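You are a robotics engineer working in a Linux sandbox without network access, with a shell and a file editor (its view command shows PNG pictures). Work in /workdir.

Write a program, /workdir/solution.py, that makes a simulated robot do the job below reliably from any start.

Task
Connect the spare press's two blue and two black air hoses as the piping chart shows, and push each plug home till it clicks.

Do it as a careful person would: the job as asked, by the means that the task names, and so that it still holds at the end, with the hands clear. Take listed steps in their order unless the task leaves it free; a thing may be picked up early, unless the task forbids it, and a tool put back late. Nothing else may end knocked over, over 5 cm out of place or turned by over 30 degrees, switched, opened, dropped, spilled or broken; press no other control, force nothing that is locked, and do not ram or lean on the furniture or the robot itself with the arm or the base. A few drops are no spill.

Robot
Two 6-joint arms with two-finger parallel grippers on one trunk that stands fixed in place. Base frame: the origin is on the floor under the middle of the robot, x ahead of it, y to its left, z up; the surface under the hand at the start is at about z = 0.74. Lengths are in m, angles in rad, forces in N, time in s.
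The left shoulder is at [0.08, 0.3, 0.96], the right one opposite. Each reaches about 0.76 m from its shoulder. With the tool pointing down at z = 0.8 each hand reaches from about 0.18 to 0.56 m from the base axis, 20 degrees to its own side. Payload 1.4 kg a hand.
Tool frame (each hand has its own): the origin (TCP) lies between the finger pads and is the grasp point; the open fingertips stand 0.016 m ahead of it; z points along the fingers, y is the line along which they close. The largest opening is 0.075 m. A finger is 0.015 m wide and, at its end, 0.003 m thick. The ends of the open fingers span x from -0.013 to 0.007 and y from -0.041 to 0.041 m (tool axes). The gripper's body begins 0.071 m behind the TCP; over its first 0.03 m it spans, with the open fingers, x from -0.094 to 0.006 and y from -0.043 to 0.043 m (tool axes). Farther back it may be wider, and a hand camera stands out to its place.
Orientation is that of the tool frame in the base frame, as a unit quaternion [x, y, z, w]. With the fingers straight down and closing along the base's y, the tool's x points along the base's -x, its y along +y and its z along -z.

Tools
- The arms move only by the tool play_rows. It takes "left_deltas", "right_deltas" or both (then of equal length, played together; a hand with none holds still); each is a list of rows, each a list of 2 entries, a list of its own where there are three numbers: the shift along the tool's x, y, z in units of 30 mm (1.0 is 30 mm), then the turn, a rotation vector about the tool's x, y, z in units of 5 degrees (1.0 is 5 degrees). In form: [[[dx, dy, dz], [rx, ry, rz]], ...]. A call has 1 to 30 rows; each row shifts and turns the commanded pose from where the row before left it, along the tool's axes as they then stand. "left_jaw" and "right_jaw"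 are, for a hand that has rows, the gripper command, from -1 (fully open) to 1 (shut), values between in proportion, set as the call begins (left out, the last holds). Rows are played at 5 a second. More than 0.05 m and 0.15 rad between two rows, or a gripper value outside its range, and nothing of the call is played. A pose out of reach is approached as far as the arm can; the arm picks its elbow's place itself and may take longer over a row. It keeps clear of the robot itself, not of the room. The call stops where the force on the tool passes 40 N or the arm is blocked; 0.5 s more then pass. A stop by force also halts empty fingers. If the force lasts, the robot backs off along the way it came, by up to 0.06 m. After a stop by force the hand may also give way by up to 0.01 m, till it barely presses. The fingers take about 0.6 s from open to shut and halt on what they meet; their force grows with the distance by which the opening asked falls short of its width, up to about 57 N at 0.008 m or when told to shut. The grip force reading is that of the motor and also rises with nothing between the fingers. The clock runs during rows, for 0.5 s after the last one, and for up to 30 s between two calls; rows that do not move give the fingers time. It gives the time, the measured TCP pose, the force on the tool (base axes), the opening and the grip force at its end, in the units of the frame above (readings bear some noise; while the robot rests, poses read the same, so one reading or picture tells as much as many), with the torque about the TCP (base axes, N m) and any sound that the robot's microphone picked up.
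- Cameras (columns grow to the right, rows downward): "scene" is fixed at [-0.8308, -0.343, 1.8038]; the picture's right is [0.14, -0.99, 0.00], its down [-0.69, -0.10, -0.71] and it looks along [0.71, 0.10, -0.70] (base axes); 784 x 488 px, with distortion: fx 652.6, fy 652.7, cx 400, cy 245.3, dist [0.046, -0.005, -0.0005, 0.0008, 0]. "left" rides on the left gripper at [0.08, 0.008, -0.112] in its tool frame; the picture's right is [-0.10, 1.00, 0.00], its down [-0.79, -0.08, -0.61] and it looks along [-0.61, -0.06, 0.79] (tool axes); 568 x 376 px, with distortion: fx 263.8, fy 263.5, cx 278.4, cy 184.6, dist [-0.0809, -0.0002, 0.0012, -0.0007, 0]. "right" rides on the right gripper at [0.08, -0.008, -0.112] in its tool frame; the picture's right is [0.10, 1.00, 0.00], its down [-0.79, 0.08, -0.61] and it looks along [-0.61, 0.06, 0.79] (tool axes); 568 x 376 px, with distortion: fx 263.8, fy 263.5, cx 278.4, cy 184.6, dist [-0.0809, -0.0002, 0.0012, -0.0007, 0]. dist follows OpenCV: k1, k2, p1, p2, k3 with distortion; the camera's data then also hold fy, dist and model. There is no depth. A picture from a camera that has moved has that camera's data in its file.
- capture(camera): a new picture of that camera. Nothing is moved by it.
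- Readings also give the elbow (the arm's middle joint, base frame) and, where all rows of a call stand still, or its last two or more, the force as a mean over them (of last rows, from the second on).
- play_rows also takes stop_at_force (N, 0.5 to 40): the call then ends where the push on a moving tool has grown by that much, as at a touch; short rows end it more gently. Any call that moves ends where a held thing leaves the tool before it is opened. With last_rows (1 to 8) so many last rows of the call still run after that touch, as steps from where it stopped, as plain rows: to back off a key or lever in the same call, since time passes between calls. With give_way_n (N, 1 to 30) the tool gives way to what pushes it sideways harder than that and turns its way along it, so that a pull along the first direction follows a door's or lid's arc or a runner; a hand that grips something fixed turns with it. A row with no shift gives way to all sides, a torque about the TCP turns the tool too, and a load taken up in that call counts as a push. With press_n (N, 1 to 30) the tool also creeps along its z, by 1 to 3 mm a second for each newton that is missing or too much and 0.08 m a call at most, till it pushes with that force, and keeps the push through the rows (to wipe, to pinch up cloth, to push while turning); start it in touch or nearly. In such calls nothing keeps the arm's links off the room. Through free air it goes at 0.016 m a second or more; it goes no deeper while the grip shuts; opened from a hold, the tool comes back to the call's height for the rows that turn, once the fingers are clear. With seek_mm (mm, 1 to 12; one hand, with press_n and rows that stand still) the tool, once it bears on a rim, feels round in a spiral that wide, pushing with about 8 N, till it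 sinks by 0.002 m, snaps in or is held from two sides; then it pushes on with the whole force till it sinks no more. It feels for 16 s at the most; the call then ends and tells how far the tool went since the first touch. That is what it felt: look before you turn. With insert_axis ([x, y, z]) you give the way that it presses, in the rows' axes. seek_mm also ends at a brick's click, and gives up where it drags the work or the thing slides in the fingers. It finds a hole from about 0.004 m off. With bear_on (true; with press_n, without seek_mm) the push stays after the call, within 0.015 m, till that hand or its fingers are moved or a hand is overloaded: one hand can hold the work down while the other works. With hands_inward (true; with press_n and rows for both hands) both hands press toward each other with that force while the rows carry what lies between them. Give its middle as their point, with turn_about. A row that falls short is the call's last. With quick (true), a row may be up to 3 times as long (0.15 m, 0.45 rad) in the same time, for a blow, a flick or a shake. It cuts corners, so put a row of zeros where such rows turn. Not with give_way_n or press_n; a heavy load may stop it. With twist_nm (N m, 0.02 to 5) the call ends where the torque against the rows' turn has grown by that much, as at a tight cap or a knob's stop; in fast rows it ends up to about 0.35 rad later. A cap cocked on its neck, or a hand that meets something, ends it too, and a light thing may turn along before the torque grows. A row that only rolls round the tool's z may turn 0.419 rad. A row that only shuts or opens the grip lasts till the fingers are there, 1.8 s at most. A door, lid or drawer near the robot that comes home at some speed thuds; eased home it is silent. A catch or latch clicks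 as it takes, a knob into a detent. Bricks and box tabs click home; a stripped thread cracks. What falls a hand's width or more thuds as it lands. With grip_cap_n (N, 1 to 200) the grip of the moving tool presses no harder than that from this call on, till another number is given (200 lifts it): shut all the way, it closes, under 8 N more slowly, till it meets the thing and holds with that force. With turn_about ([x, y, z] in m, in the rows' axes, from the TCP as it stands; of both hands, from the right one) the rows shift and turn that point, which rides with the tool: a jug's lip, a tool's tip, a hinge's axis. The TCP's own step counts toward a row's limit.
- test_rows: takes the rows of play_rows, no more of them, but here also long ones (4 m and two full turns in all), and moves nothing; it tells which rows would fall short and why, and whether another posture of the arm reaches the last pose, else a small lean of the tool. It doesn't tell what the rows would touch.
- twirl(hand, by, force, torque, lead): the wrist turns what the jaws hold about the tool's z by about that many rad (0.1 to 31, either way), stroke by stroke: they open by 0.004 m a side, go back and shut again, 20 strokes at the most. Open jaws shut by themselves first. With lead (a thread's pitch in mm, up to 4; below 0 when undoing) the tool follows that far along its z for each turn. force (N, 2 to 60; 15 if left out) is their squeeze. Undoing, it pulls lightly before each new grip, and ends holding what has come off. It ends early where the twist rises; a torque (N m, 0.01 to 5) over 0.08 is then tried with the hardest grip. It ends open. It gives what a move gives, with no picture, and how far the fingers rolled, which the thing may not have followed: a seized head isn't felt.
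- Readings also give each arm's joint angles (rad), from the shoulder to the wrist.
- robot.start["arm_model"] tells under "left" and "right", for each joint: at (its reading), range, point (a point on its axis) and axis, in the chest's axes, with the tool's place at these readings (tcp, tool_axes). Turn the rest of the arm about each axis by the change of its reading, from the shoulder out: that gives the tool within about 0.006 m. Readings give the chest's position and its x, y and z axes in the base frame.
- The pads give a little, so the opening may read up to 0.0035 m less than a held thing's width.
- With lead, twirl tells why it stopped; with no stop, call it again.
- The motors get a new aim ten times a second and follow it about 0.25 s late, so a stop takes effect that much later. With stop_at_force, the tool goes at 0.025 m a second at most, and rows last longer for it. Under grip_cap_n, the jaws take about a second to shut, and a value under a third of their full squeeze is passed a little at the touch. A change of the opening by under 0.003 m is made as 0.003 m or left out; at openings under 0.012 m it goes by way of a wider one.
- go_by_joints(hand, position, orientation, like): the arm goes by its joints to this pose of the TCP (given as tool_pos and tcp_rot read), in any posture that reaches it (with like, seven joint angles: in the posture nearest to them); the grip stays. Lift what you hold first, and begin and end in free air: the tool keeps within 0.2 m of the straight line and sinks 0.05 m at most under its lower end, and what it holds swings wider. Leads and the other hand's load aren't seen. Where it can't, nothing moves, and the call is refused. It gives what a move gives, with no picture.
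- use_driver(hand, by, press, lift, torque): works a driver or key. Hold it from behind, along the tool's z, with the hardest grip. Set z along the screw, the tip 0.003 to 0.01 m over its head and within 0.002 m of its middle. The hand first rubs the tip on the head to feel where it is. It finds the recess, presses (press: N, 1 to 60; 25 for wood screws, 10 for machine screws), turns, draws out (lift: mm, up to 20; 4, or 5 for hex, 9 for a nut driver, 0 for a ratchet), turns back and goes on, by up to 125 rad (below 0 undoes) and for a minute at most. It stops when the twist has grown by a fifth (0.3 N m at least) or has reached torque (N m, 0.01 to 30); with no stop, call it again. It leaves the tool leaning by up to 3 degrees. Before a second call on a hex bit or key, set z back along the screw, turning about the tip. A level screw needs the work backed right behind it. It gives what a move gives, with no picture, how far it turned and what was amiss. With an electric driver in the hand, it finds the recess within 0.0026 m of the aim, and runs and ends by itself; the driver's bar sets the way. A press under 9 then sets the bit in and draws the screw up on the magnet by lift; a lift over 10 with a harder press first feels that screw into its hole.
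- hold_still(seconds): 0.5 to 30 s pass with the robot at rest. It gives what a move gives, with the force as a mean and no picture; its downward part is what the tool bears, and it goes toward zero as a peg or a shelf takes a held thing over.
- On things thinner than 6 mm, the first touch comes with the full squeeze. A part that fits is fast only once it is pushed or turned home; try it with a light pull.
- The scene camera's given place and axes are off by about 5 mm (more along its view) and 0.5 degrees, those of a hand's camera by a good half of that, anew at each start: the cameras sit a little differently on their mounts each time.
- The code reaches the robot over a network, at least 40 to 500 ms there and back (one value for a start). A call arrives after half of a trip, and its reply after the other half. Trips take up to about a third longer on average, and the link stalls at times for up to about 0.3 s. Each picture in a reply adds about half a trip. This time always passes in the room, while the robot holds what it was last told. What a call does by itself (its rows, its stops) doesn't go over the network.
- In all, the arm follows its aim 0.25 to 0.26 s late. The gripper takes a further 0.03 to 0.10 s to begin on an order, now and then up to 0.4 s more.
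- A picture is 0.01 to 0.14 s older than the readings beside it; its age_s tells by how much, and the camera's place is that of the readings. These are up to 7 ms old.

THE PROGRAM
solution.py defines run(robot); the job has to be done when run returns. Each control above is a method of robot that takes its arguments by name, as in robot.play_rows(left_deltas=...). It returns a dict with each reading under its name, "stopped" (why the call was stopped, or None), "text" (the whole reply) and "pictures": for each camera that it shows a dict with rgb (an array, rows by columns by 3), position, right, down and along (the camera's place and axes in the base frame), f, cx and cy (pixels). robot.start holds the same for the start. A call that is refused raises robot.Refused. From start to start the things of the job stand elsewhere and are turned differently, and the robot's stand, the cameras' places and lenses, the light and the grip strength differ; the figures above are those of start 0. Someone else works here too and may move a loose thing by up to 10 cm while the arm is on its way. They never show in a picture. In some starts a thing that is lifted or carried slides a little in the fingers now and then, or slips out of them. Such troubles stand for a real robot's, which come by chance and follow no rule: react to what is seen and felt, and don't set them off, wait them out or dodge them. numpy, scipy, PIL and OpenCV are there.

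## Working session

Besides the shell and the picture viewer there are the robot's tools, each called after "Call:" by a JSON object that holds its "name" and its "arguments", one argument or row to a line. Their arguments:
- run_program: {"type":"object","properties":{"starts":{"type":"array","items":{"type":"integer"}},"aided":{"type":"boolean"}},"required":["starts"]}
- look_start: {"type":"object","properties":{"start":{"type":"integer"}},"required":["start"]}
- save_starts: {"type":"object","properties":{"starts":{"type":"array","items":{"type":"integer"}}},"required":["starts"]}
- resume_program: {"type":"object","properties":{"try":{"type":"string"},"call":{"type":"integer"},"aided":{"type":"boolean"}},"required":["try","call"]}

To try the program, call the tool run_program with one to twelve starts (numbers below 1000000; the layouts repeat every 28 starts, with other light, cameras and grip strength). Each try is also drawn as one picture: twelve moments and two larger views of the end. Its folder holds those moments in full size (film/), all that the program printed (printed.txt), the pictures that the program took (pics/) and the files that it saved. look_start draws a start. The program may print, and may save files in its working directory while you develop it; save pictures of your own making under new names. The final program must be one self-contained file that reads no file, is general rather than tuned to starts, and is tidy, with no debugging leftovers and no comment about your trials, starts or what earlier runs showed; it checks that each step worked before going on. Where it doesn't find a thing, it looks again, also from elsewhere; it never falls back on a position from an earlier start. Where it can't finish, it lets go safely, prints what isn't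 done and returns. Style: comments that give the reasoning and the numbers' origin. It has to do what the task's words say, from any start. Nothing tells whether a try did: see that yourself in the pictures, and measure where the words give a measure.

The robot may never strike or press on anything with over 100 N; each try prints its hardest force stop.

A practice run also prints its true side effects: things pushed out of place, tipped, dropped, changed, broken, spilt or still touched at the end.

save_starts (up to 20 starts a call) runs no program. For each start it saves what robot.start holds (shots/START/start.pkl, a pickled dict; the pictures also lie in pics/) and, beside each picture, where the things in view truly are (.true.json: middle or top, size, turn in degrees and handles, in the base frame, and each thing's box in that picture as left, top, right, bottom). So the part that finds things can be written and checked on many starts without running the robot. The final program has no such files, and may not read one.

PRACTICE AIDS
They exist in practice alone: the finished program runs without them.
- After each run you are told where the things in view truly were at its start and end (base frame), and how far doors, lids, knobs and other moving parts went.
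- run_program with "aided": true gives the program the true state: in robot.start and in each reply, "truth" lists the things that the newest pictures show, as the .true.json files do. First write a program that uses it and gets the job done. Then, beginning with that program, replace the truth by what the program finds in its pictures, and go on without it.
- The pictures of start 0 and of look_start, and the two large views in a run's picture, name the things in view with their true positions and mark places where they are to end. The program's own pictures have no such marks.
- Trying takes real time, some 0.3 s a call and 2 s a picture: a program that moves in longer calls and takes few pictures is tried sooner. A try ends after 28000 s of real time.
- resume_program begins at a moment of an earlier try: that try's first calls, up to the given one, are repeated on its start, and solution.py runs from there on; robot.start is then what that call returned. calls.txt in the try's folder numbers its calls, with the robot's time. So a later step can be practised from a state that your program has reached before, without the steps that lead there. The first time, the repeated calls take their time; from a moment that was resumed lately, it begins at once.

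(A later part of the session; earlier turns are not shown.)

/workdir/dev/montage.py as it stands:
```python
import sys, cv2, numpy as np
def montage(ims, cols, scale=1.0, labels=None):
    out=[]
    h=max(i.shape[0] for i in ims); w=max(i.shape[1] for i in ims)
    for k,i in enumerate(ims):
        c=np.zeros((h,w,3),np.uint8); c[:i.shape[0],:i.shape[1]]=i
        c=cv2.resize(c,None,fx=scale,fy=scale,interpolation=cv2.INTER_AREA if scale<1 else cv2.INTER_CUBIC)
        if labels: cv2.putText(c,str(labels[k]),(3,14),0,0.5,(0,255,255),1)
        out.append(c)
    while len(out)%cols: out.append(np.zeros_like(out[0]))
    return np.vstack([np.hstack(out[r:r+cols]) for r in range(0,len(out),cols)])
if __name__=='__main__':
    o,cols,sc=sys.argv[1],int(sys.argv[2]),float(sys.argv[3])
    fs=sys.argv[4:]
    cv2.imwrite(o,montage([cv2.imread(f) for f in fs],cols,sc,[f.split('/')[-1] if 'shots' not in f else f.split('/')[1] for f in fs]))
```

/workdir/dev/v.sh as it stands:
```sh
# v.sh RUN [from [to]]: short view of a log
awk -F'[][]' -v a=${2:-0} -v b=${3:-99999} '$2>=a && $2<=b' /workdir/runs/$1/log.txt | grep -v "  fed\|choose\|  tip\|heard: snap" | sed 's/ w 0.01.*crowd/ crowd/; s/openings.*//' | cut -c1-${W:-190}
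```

```bash
cd /workdir && cat dev/lib.py dev/maps.py dev/last.py dev/lay2.py; ls shots; W=170 sh dev/v.sh 036_start5 | head -80
```

```text
# loads all parts of the program into one namespace for offline work
import glob,pickle,sys,json,time
sys.path.insert(0,'/workdir/dev')
for _f in sorted(glob.glob('/workdir/src/*.py')): exec(compile(open(_f).read(),_f,'exec'))
from montage import montage
np.set_printoptions(precision=4,suppress=True,linewidth=200)
def start(s): return pickle.load(open(f'/workdir/shots/{s}/start.pkl','rb'))
def truth(s):
    out=[]
    for c in ('scene','left','right'):
        for t in json.load(open(f'/workdir/shots/{s}/pics/000_{c}.true.json'))['things']:
            if not any(t['name']==o['name'] and t['centre']==o['centre'] for o in out): out.append(t)
    return out
def find(tr,name): return [t for t in tr if t['name']==name]
def pressT(t): return frame(spin(2,t['yaw']*DEG),[t['centre'][0],t['centre'][1],.74])
def plugdir(t): y=(t['yaw']-90)*DEG;s=np.sin(t['tilt']*DEG);return np.array([np.cos(y)*s,np.sin(y)*s,-np.cos(t["tilt"]*DEG)])
def readT(r,h): return frame(Rotation.from_quat(r[h+'_tcp_rot']).as_matrix(),r[h+'_tool_pos'])
def camT(p): return frame(np.array([p['right'],p['down'],p['along']]).T,p['position'])
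def dots(im,uv,s,col=(0,0,255),r=10):
    for u in (np.asarray(uv).reshape(-1,2)+.5)*s-.5:
        if np.isfinite(u).all() and np.abs(u).max()<1e4: cv2.circle(im,tuple((u*8).round().astype(int)),r,col,-1,cv2.LINE_AA,3)
    return im
def big(rgb,s,g=.8): return cv2.resize((255*(rgb[:,:,::-1]/255.)**g).astype(np.uint8),None,fx=s,fy=s,interpolation=cv2.INTER_CUBIC)
def log(run):
    L=pickle.load(open(glob.glob(f'/workdir/runs/{run}/log.pkl')[0],'rb'))
    for e in L:
        for k in ('pose','mount'): e[k][:3,:3]=Rotation.from_matrix(e[k][:3,:3]).as_matrix()
    return L
def shot_of(e,pose=None):
    sh=Shot(dict(e['pic'],rgb=cv2.imdecode(e['png'],1)),e['pose'] if pose is None else pose,e['opening']);sh.mask_hand(e['mount']);sh.view=e['view'];sh.maps=materials(sh);return sh

def draw_ground(b,tr=None,sc=1,crop=True):
    g=b.ground;im=np.dstack([g['blue']*255+g['seen']*40,g['table']*110+g['seen']*40+g['blue']*120,g['black']*200+g['seen']*40]).clip(0,255).astype(np.uint8)
    def poly(X,c): cv2.polylines(im,[np.c_[cells_of(X)][:,::-1].astype(np.int32)],True,c,1)
    for lo,hi in PRESS_BOXES[:1]: poly(apply(b.press,[(lo[0],lo[1],0),(hi[0],lo[1],0),(hi[0],hi[1],0),(lo[0],hi[1],0)]),(255,255,255))
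    lo,hi=PLATFORM;poly(np.array([(lo[0],lo[1],0),(hi[0],lo[1],0),(hi[0],hi[1],0),(lo[0],hi[1],0)]),(0,255,255))
    for p in b.loose: poly(apply(p.pose,patch((-20,),(-6,6)).tolist()+[(.025,0,0)]),(255,255,255))
    if not crop: return im
    return cv2.resize(im[::-1,::-1][50:-80,60:-60],None,fx=sc,fy=sc,interpolation=cv2.INTER_AREA)
class FakeRobot:
    def __init__(s,n): s.start=start(n)
# maps.py RUN:n,n,... ...: ground maps as they stood after those calls
exec(open('dev/lib.py').read())
ims=[];names=[]
for arg in sys.argv[1:]:
  run,ns=arg.split(':');L=log(run);b=Bench(FakeRobot(0))
  idx=[max(i for i,e in enumerate(L) if e['n']<=n) for n in eval('['+ns+']')]
  for i,e in enumerate(L[:max(idx)+1]):
    if e['place'] is None or e.get('held') is not None: continue
    b.place=e['place'];b.plugged=e['plugged']
    if any(0<=k-i<16 for k in idx): b.note_table(shot_of(e))
    if i in idx:
        im=draw_ground(b,crop=False)
        for p in b.loose:
            path,bend=b.trace(p);c=(255,0,255) if bend>0 else (0,255,255)
            for x in np.c_[cells_of(path[24::3])]: cv2.circle(im,(int(x[1]),int(x[0])),1,c,-1)
            x=cells_of(apply(p.pose,(.035,0,0)));cv2.circle(im,(int(x[1]),int(x[0])),2,c,-1)
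        u,v=np.meshgrid(np.arange(-.66,.66,.0025),np.arange(.24,-.42,-.0025))
        ims.append(im[cells_of(apply(b.press,np.dstack([u,v,0*u])))]);names.append('%s [%d]'%(run,e['n']))
cv2.imwrite('/tmp/a.png',montage(ims,2,1.1,names))
# last.py [c] RUN:n,n,a-b ...: montage of the pictures logged at those calls
exec(open('dev/lib.py').read())
args=sys.argv[1:];crop=args[0]=='c';args=args[crop:];ims=[];names=[]
for arg in args:
  run,ns=arg.split(':');L=log(run);idx=[]
  for t in ns.split(','):
    if '-' in t: a,b=map(int,t.split('-'));idx+=[i for i,e in enumerate(L) if a<=e['n']<=b]
    else: idx.append(max(i for i,e in enumerate(L) if e['n']<=int(t)))
  for i in idx:
    e=L[i];sh=Shot(dict(e['pic'],rgb=cv2.imdecode(e['png'],1)),e['pose'],e['opening']);s=2 if crop else 1;im=big(sh.rgb,s)
    if e.get('held') is not None:
        P=inverse(e['held'])@e['mount'];dots(im,sh.project(plug_edges(P[:3,3],'blue').point,P),s,r=6)
    ims.append(im[160:460,420:700] if crop else im);names.append('%s [%d]'%(run[-7:],e['n']))
cv2.imwrite('/tmp/a.png',montage(ims,4 if crop else 3,1 if crop else .72,names))
from lib import *
ims=[]
S=380
sel=[int(a) for a in sys.argv[1:]] or range(28)
for s in sel:
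    im=np.full((470,560,3),255,np.uint8)
    tr=truth(s);pc=find(tr,'spare press')
    cy=np.clip(pc[0]['centre'][1],-.15,.15) if pc else 0
    P=lambda p:(int(280-(p[1]-cy)*S),int(340-p[0]*S))
    for y in (.3,-.3):
        cv2.circle(im,P((.06,y)),17,(0,0,255),1); cv2.circle(im,P((.06,y)),int(.45*S),(200,200,255),1)
    cv2.rectangle(im,P((-.08,.43)),P((.16,-.43)),(150,150,150),1)
    for t in tr:
        c=np.array(t['centre'][:2]); col=(255,100,0) if 'blue' in t['name'] else (0,0,0)
        if 'corners' in t:
            cv2.polylines(im,[np.array([P(p) for p in t['corners']])],True,col,1)
        elif 'plug' in t['name']:
            d=plugdir(t)[:2];cv2.line(im,P(c-.02*d),P(c+.01*d),(0,160,0),4);cv2.line(im,P(c+.01*d),P(c+.03*d),(0,0,255),1)
        else:
            a=np.radians(t['yaw']);u=np.array([np.cos(a),np.sin(a)]);v=np.array([-u[1],u[0]])
            cv2.polylines(im,[np.array([P(c+u*i*t['size'][0]/2+v*j*t['size'][1]/2) for i,j in((1,1),(1,-1),(-1,-1),(-1,1))])],True,(0,120,200),1)
    cv2.putText(im,str(s),(5,20),0,.7,(0,0,0),2);cv2.rectangle(im,(0,0),(559,469),(0,0,0))
    ims.append(im)
cv2.imwrite('/tmp/m.png',montage(ims,4 if len(ims)>9 else 3))
0
1
10
11
12
13
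14
15
16
17
18
19
2
20
21
22
23
24
25
26
27
3
4
5
6
7
8
9
[14] room wanted (0.0, 0.048)
[37]   pushes 4:2.3/1 9:3.6/1 13:4.5/1 13:4.7/1 14:4.9/1 15:5.1/1 16:5.4/1 16:5.7/1 17:6.6/1 18:9.4/2 18:17.4/2 18:18.1/2 18:19.7/2 19:23.3/3 19:23.6/3 19:28.2/3 19:31.9/
[41] shoved RIGHT A 0.03 F 19.391 moved [ 5.  -0.  17.4] err [0.1 1.2] room [13, 13, 13, 13, 13, 13, 0, 13]
[59]   pushes 4:2.7/1 9:4.1/2 13:5.5/2 13:5.6/1 14:5.8/1 15:6.0/1 16:5.9/1 17:6.2/1 17:6.6/1 18:8.4/2 19:11.7/2 19:22.2/3 18:35.9/4
[64] shoved RIGHT A 0.0189 F 18.4591 moved [ 8.9 -0.1 33.9] err [1.2 1.1] room [13, 13, 13, 13, 13, 13, 13, 13]
[84] scan u(281,-421,169)0.4 u(322,-427,174)0.5 a(-361,70,-16)0.4 a(-321,58,-18)0.3 a(-288,-2,-14)0.1 a(-250,-17,-16)0.1 u(266,-197,116)0.4 u(294,-229,124)1.3
[84] take black (-288,-2,-14) right flip 0 pitch 12 roll 0 crowd 0.08
[106]  held [-7.6 -0.1 12.4] tilt 0.8 true (1, 0.781) crowd 0.00
[106] lay (399,40,-44) (True,)
[133] scan u(322,-427,174)0.5 u(286,-420,169)0.2 u(302,-231,131)1.1 u(271,-197,122)0.0 a(-324,59,-18)0.1 a(-364,71,-16)0.3 a(399,33,-59)0.1 a(426,-69,-84)1.1
[133] take black (399,33,-59) right flip 0 pitch 12 roll 0 crowd 0.07
[154]  held [-4.1  0.1 11.6] tilt 1.1 true (1, 0.782) crowd 0.00
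[154] seat RIGHT B
[175]   pushes 4:4.8/-1 8:7.1/-0 13:4.5/-1B
[206]   pushes 4:2.5/1 8:4.9/1 13:7.9/1 17:8.7/1 18:8.8/1 20:9.0/1 21:9.2/1 21:9.4/1 23:6.9/1B 22:63.7/11
[218] scan u(248,-497,166)0.5 u(213,-484,161)0.2 a(-325,74,-26)0.1 a(-362,92,-24)0.3 u(224,-266,121)0.5 a(257,-192,-80)0.2 u(246,-302,123)1.1
[218] take black (257,-192,-80) right flip 0 pitch 12 roll 0 crowd 0.22
[234]  held [-5.6 -0.  11.7] tilt 4.8 true (4, 0.787) crowd 0.00
[234] seat 4
[263]   pushes 4:4.8/-1 8:7.3/-0 13:10.4/0 17:11.5/-0 18:15.7/0
[280] scan u(211,-487,161)0.2 u(240,-504,164)0.6 u(247,-304,121)1.1 a(-357,93,-22)0.5 u(226,-268,110)0.0 a(-318,72,-16)0.6
[280] take black (-318,72,-16) right flip 0 pitch 24 roll 0 crowd 0.63
[296]   touch True [-0.4  0.3 -4.6]
[313]  held [-1.1  0.2 12.5] tilt 5.6 true (5, 0.778) crowd 0.00
[313] seat LEFT B
[336]   pushes 4:5.5/0 8:7.6/0 13:5.4/-1B
[368]   pushes 4:0.9/1 8:3.2/1 13:6.4/2 17:7.6/2 18:7.8/2 20:8.2/2 21:8.2/2 21:12.7/2
[381] scan u(211,-488,161)0.2 u(240,-505,164)0.6 u(247,-304,121)1.1 u(226,-268,110)0.0 a(-257,-128,41)0.0
[381] take black (-257,-128,41) right flip 0 pitch 12 roll 0 crowd 0.01
[399]  held [-5.1  0.3 11.5] tilt -2.6 true (-1, 0.782) crowd 0.00
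[399] seat 3
[424]   pushes 4:4.0/-0 8:5.7/0 13:8.2/1 17:10.0/0 18:10.4/0 20:10.5/0 21:10.7/0 21:11.3/1B
[438] scan u(210,-488,161)0.2 u(240,-505,164)0.6 u(224,-267,110)0.1 u(245,-304,117)1.1
[439] take blue (210,-488,161) right flip 0 pitch 24 roll 0 crowd 0.21
[455]   touch True [ 0.1 -1.3  6.2]
[459]  held [5.8 0.  7.4] tilt 15.1 true (6, 0.788) crowd 0.17
[459] lay (-320,-39,-14) (True,)
[490] scan u(228,-271,121)0.1 u(243,-295,118)0.1 u(-334,-101,-22)0.8
[490] take blue (-334,-101,-22) right flip 0 pitch 12 roll 0 crowd 0.83
[507]  held [-4.8  0.1 11.5] tilt 5.1 true (5, 0.784) crowd 0.00
[507] seat LEFT A
[540]   pushes 4:3.8/0 8:6.3/1 13:9.4/1 17:10.5/1 18:11.0/1 20:15.1/0
[555] scan u(228,-271,121)0.1 u(243,-295,118)0.1
[571] scan u(239,-292,114)0.1 u(224,-269,112)0.3
[588] scan u(238,-292,114)0.1 u(224,-268,114)0.1
[607] scan u(240,-291,113)0.0 u(225,-269,115)0.2
[627] scan u(239,-292,113)0.0 u(227,-267,113)0.1
[645] scan u(240,-292,113)0.1 u(225,-268,113)0.1
```

```bash
cd /workdir && python3 dev/lay2.py $(seq 0 11) && cp /tmp/m.png /tmp/m1.png && python3 dev/lay2.py $(seq 12 27) && cp /tmp/m.png /tmp/m2.png
```

```text
(no output)
```

View /tmp/m1.png

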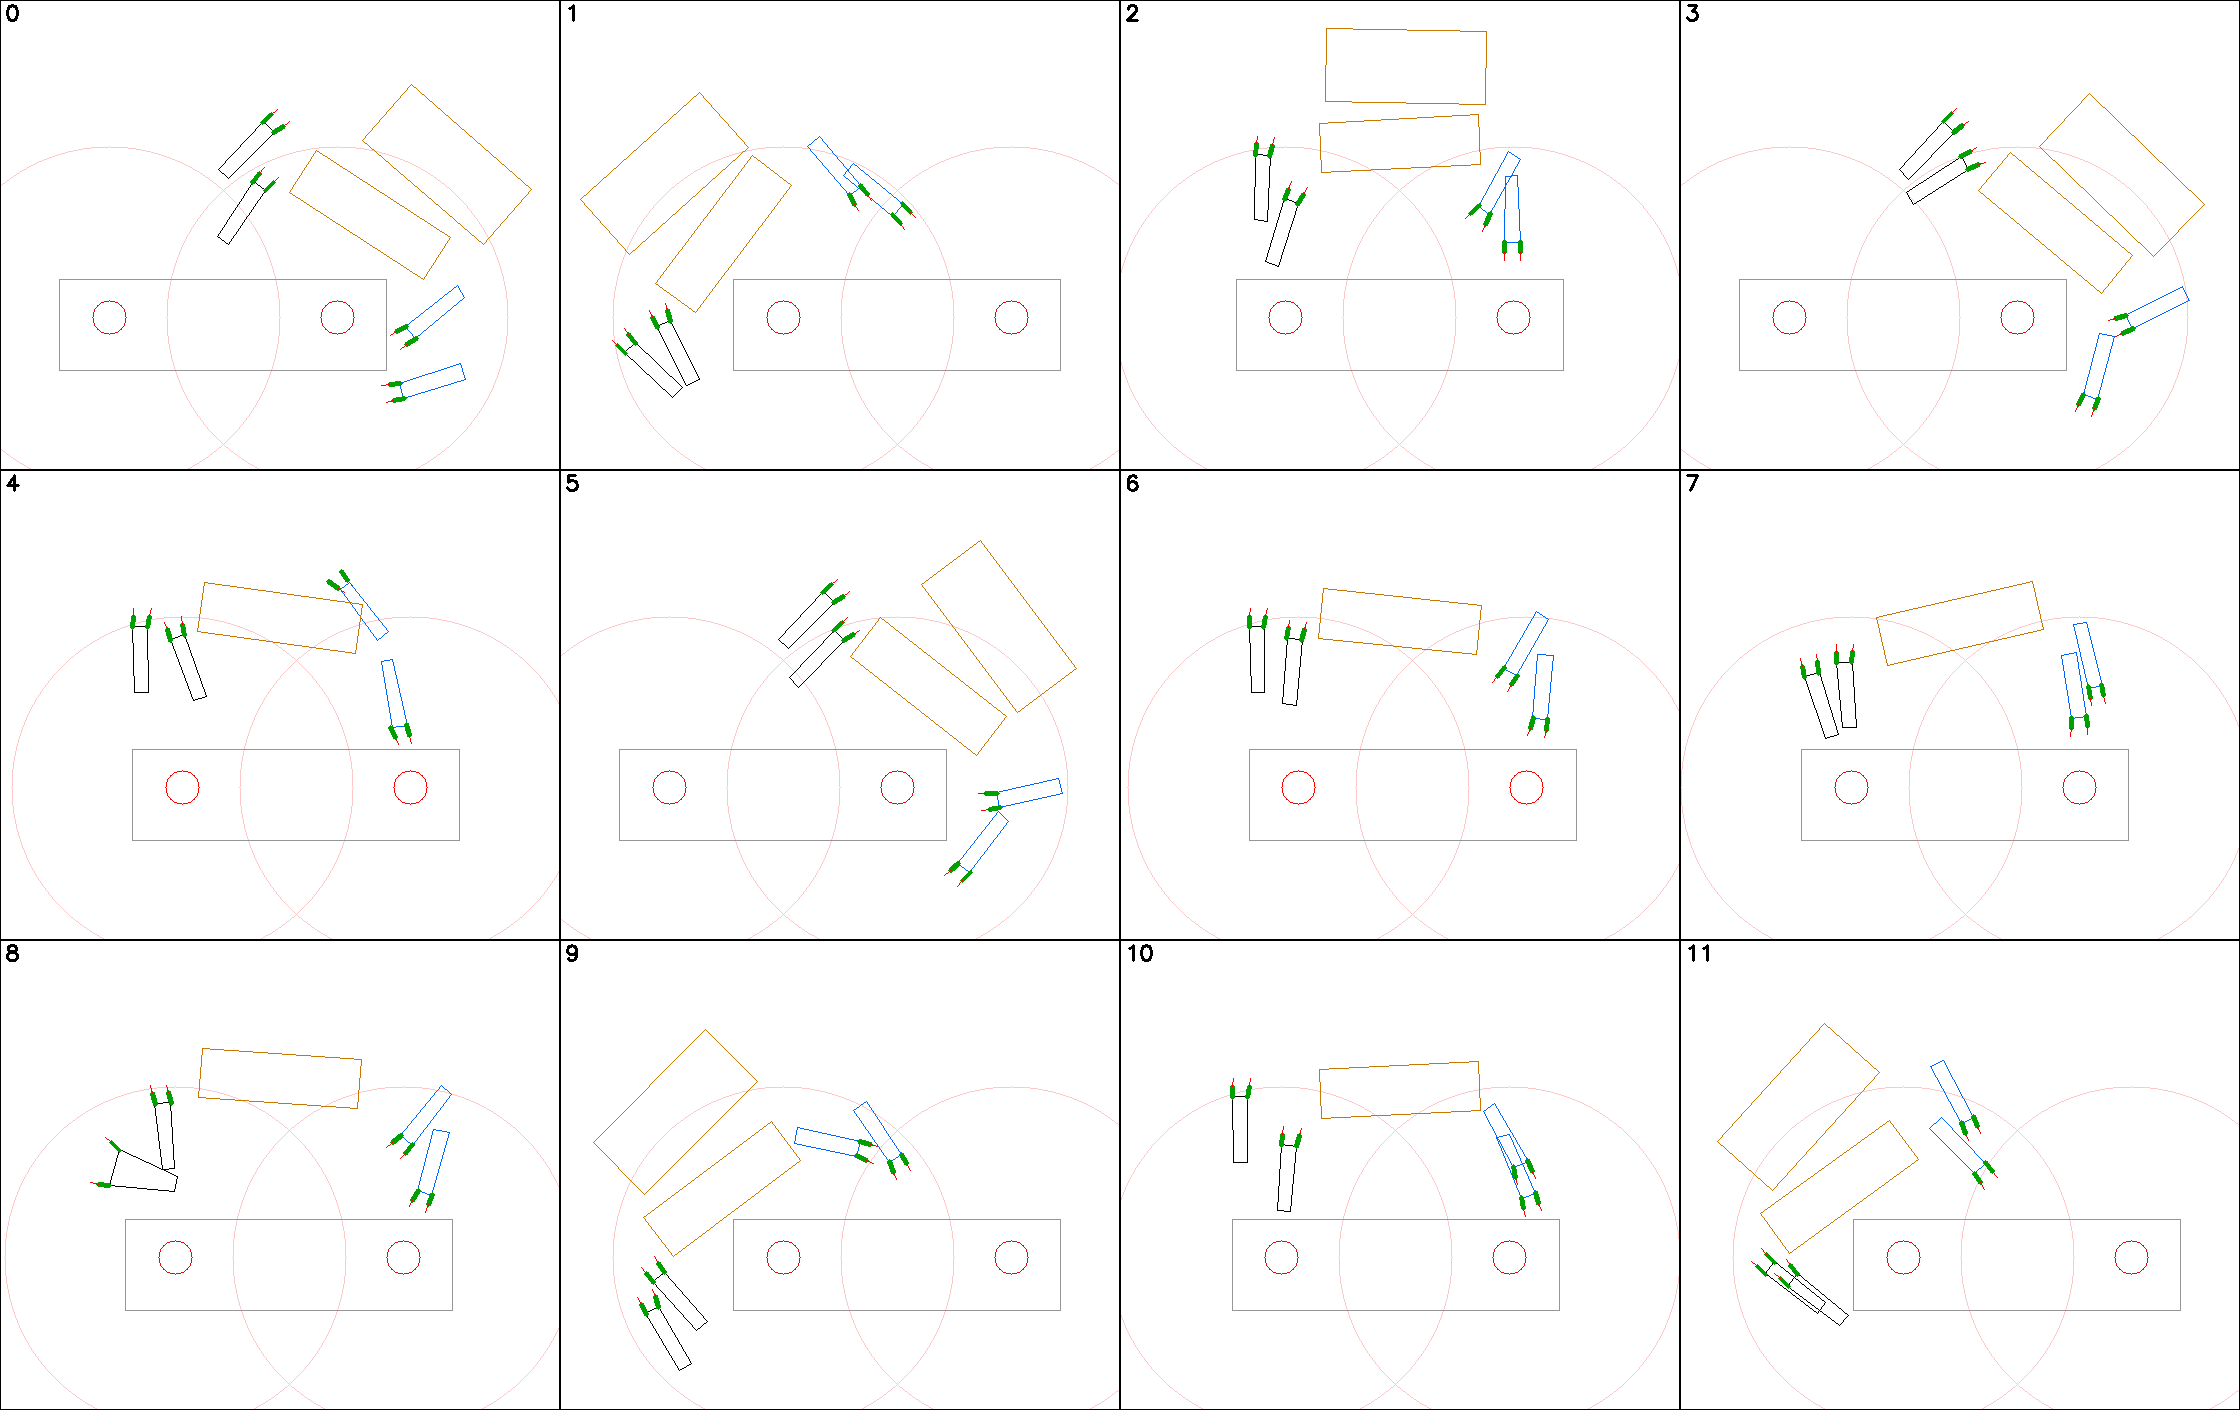

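View /tmp/m2.png

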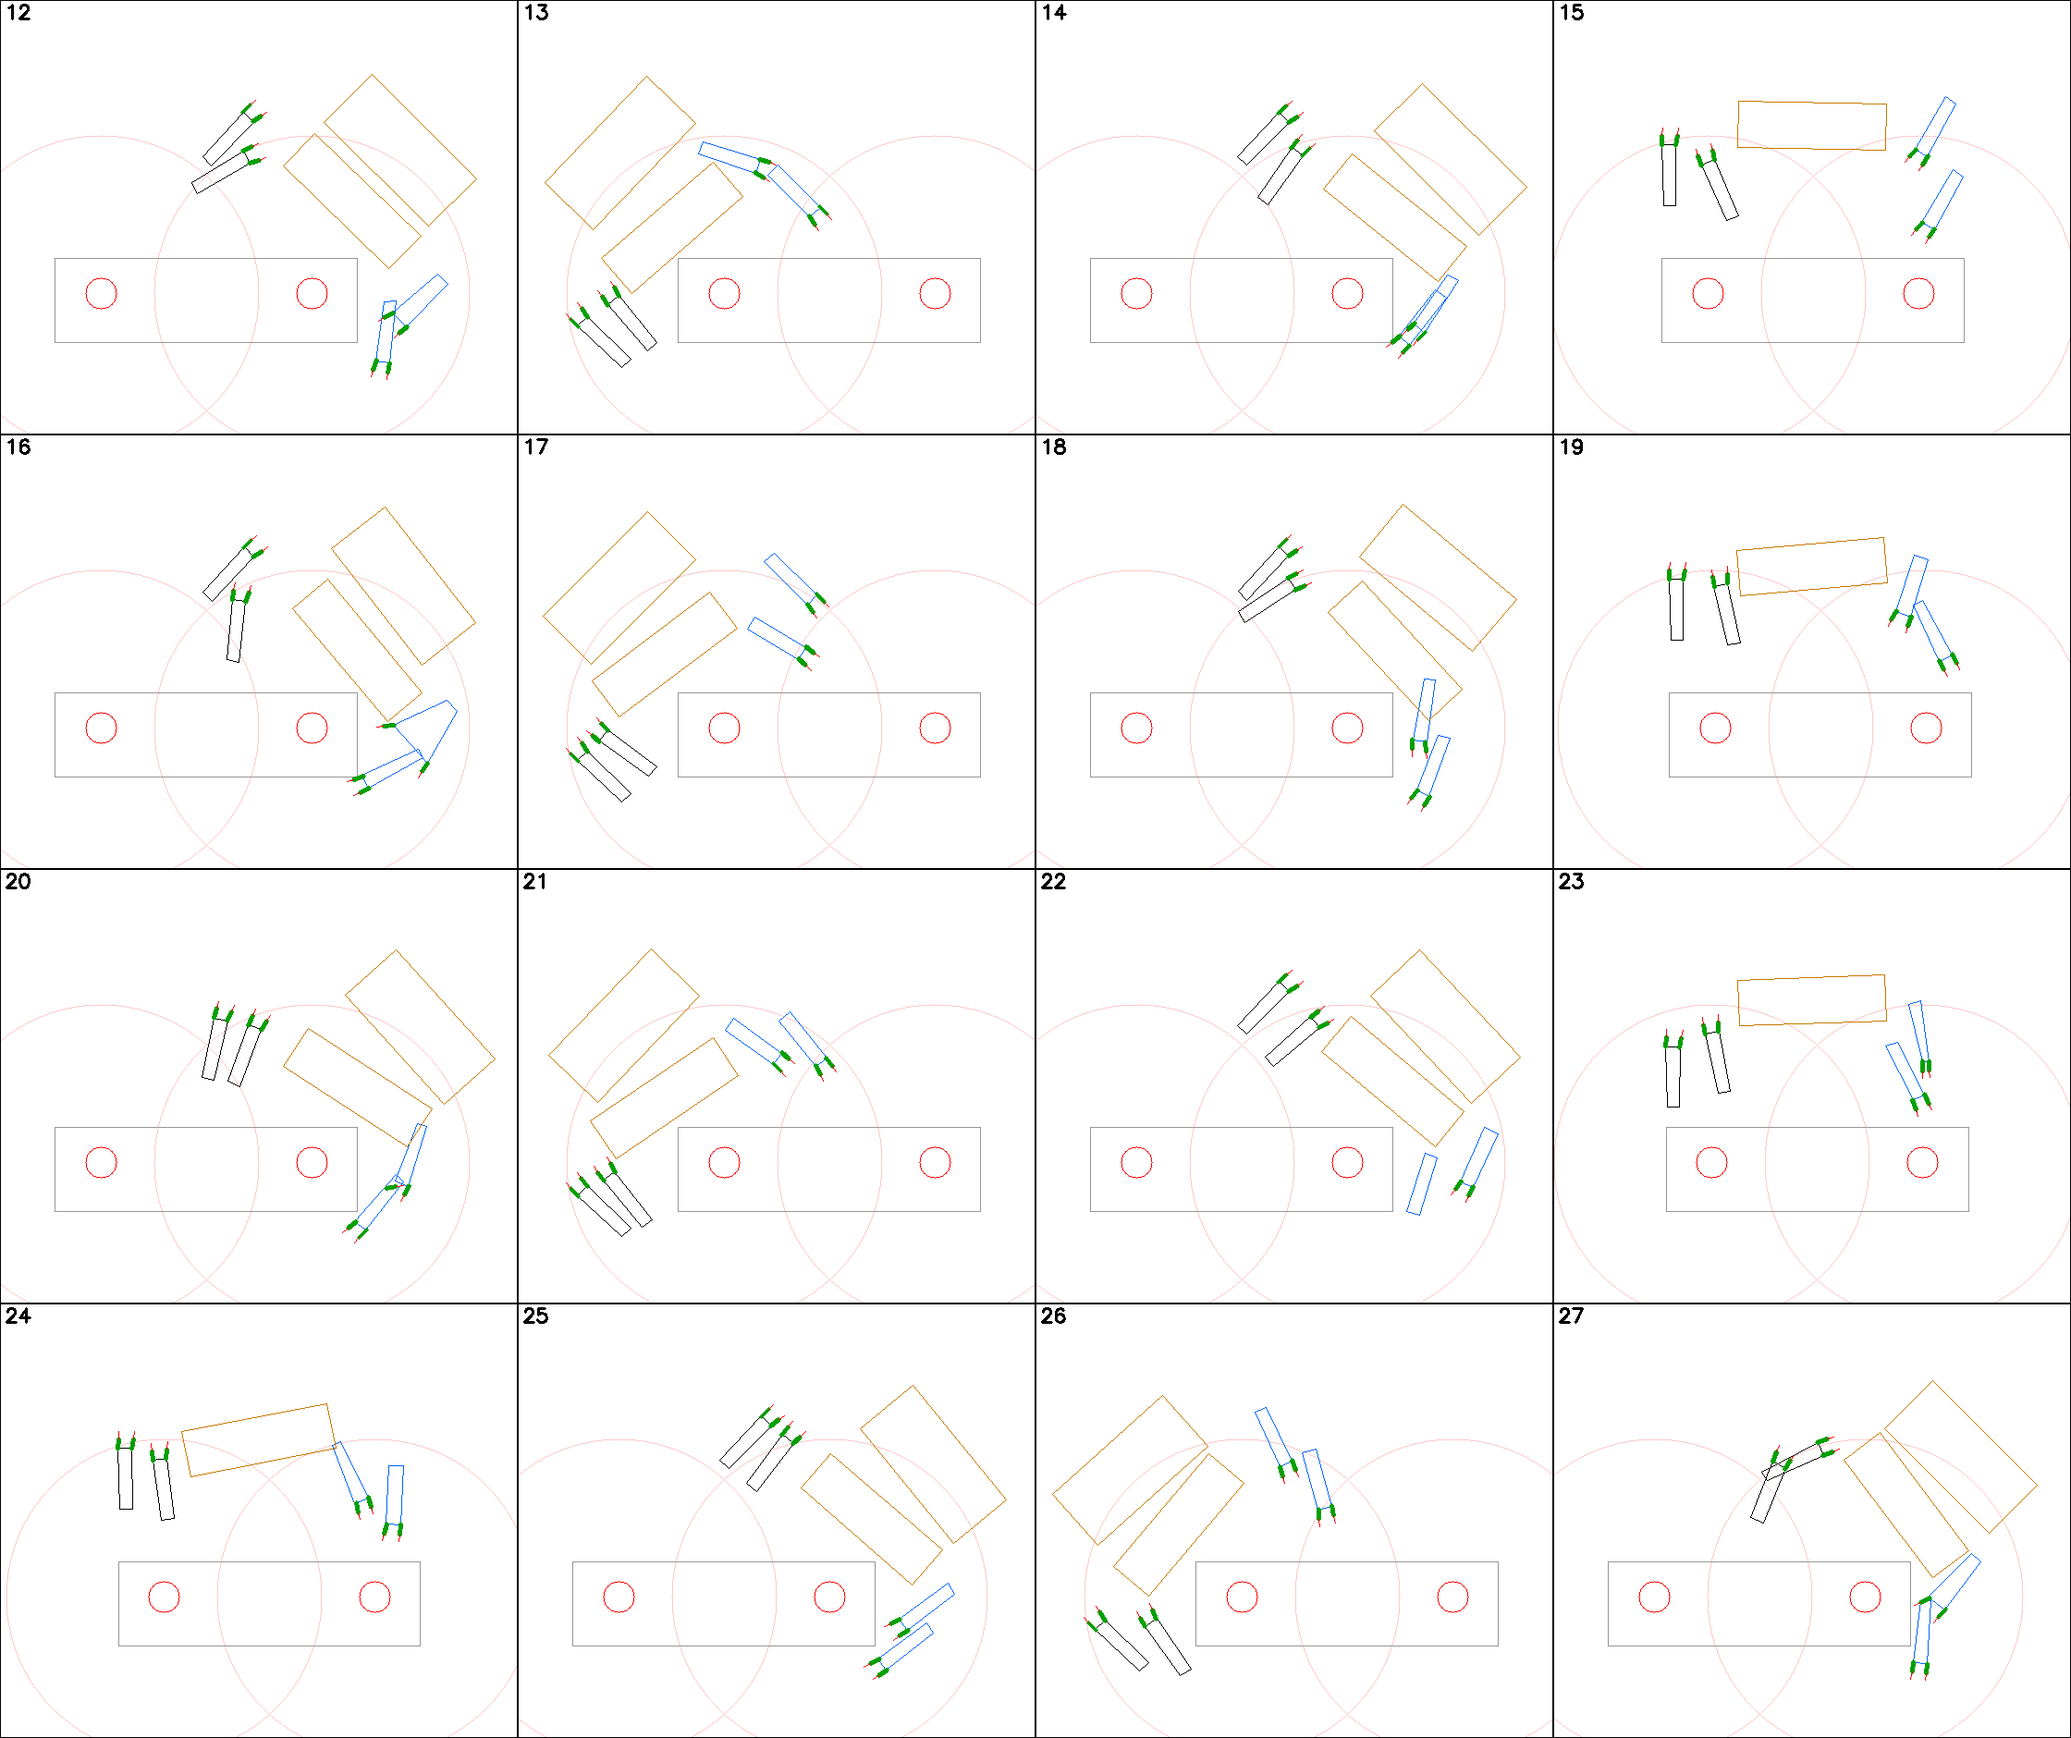

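```bash
cd /workdir && grep -h -B1 -A1 "robot's body\|out of reach" runs/036_start*/log.txt | cut -c1-260 | head -60; python3 dev/maps.py 036_start5:438,490
```

```text
[385] take black (-207,-102,42) left flip 0 pitch 0 roll 0 crowd 0.61
[399]    > ["left hand out of reach, approached as far as the arm can: row 1 (row 1: the arm would meet the robot's body; short by 0.004 m and 0.017 rad)"]
[401]    > ["left hand out of reach, approached as far as the arm can: row 4 (row 4: the arm would meet the robot's body; short by 0.007 m and 0.017 rad)"]
[401] SETBACK the arm fell short ['take', 'touch_down', 'follow'] openings [0.0301, 0.075]
--
[460] lay (-159,-240,-89) (True,)
[463] SETBACK a pose is out of reach ['lay', 'travel', 'follow', 'joints'] openings [0.0203, 0.0123]
[464] lay (399,-200,150) (False,)
--
[509] lay (-119,-200,-60) (True,)
[512] SETBACK a pose is out of reach ['lay', 'travel', 'follow', 'joints'] openings [0.0203, 0.0123]
[513] lay (239,-240,-119) (False,)
--
[584] lay (-119,-160,-75) (True,)
[587] SETBACK a pose is out of reach ['lay', 'travel', 'follow', 'joints'] openings [0.0204, 0.0122]
[588] lay (199,-280,165) (False,)
--
[571] seat 3
[573]    > ["left hand out of reach, approached as far as the arm can: row 21 (row 21: the arm would meet the robot's body; short by 0.01 m and 0.035 rad)"]
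[575]    > ["left hand out of reach, approached as far as the arm can: row 1 (row 1: the arm would meet the robot's body; short by 0.009 m and 0.017 rad)"]
[575] SETBACK the arm fell short ['seat', 'approach', 'travel', 'follow'] openings [0.0124, 0.0203]
```

View /tmp/a.png

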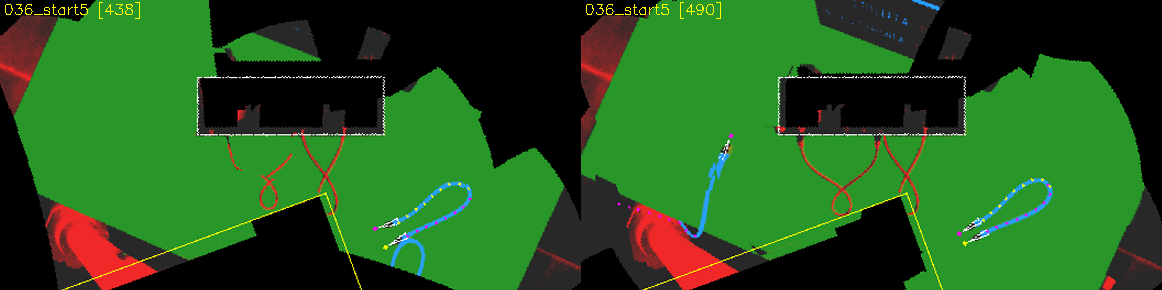

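```bash
cd /workdir && grep -l "robot's body" runs/036*/log.txt; W=200 sh dev/v.sh 036_start3 780 910; python3 dev/last.py 036_start3:850-905
```

```text
runs/036_start1/log.txt
runs/036_start9/log.txt
[786]  held [-4.2  0.2 11.1] tilt -1.5 true (0, 0.786) crowd 0.00
[786] seat 1
[817]   pushes 4:3.0/-0 8:5.8/0 13:8.9/0 17:10.0/0 18:10.2/0 20:13.9/0
[835] scan u(243,-197,116)1.1 u(235,-185,116)1.2
[835] take blue (243,-197,116) right flip 1 pitch 6 roll 0 crowd 1.09
[851]   touch True [ 9.1 -1.2  4.9]
[861]   touch True [ 0.8 -0.4  5. ]
[872]   touch True [ 0.5 -0.1  5.1]
[880]   touch True [-0.5 -0.2  4.7]
[882] SETBACK the fingers hold no plug, or more than one ['run', 'run', 'step', 'bring', 'take'] 
[903] scan 
```

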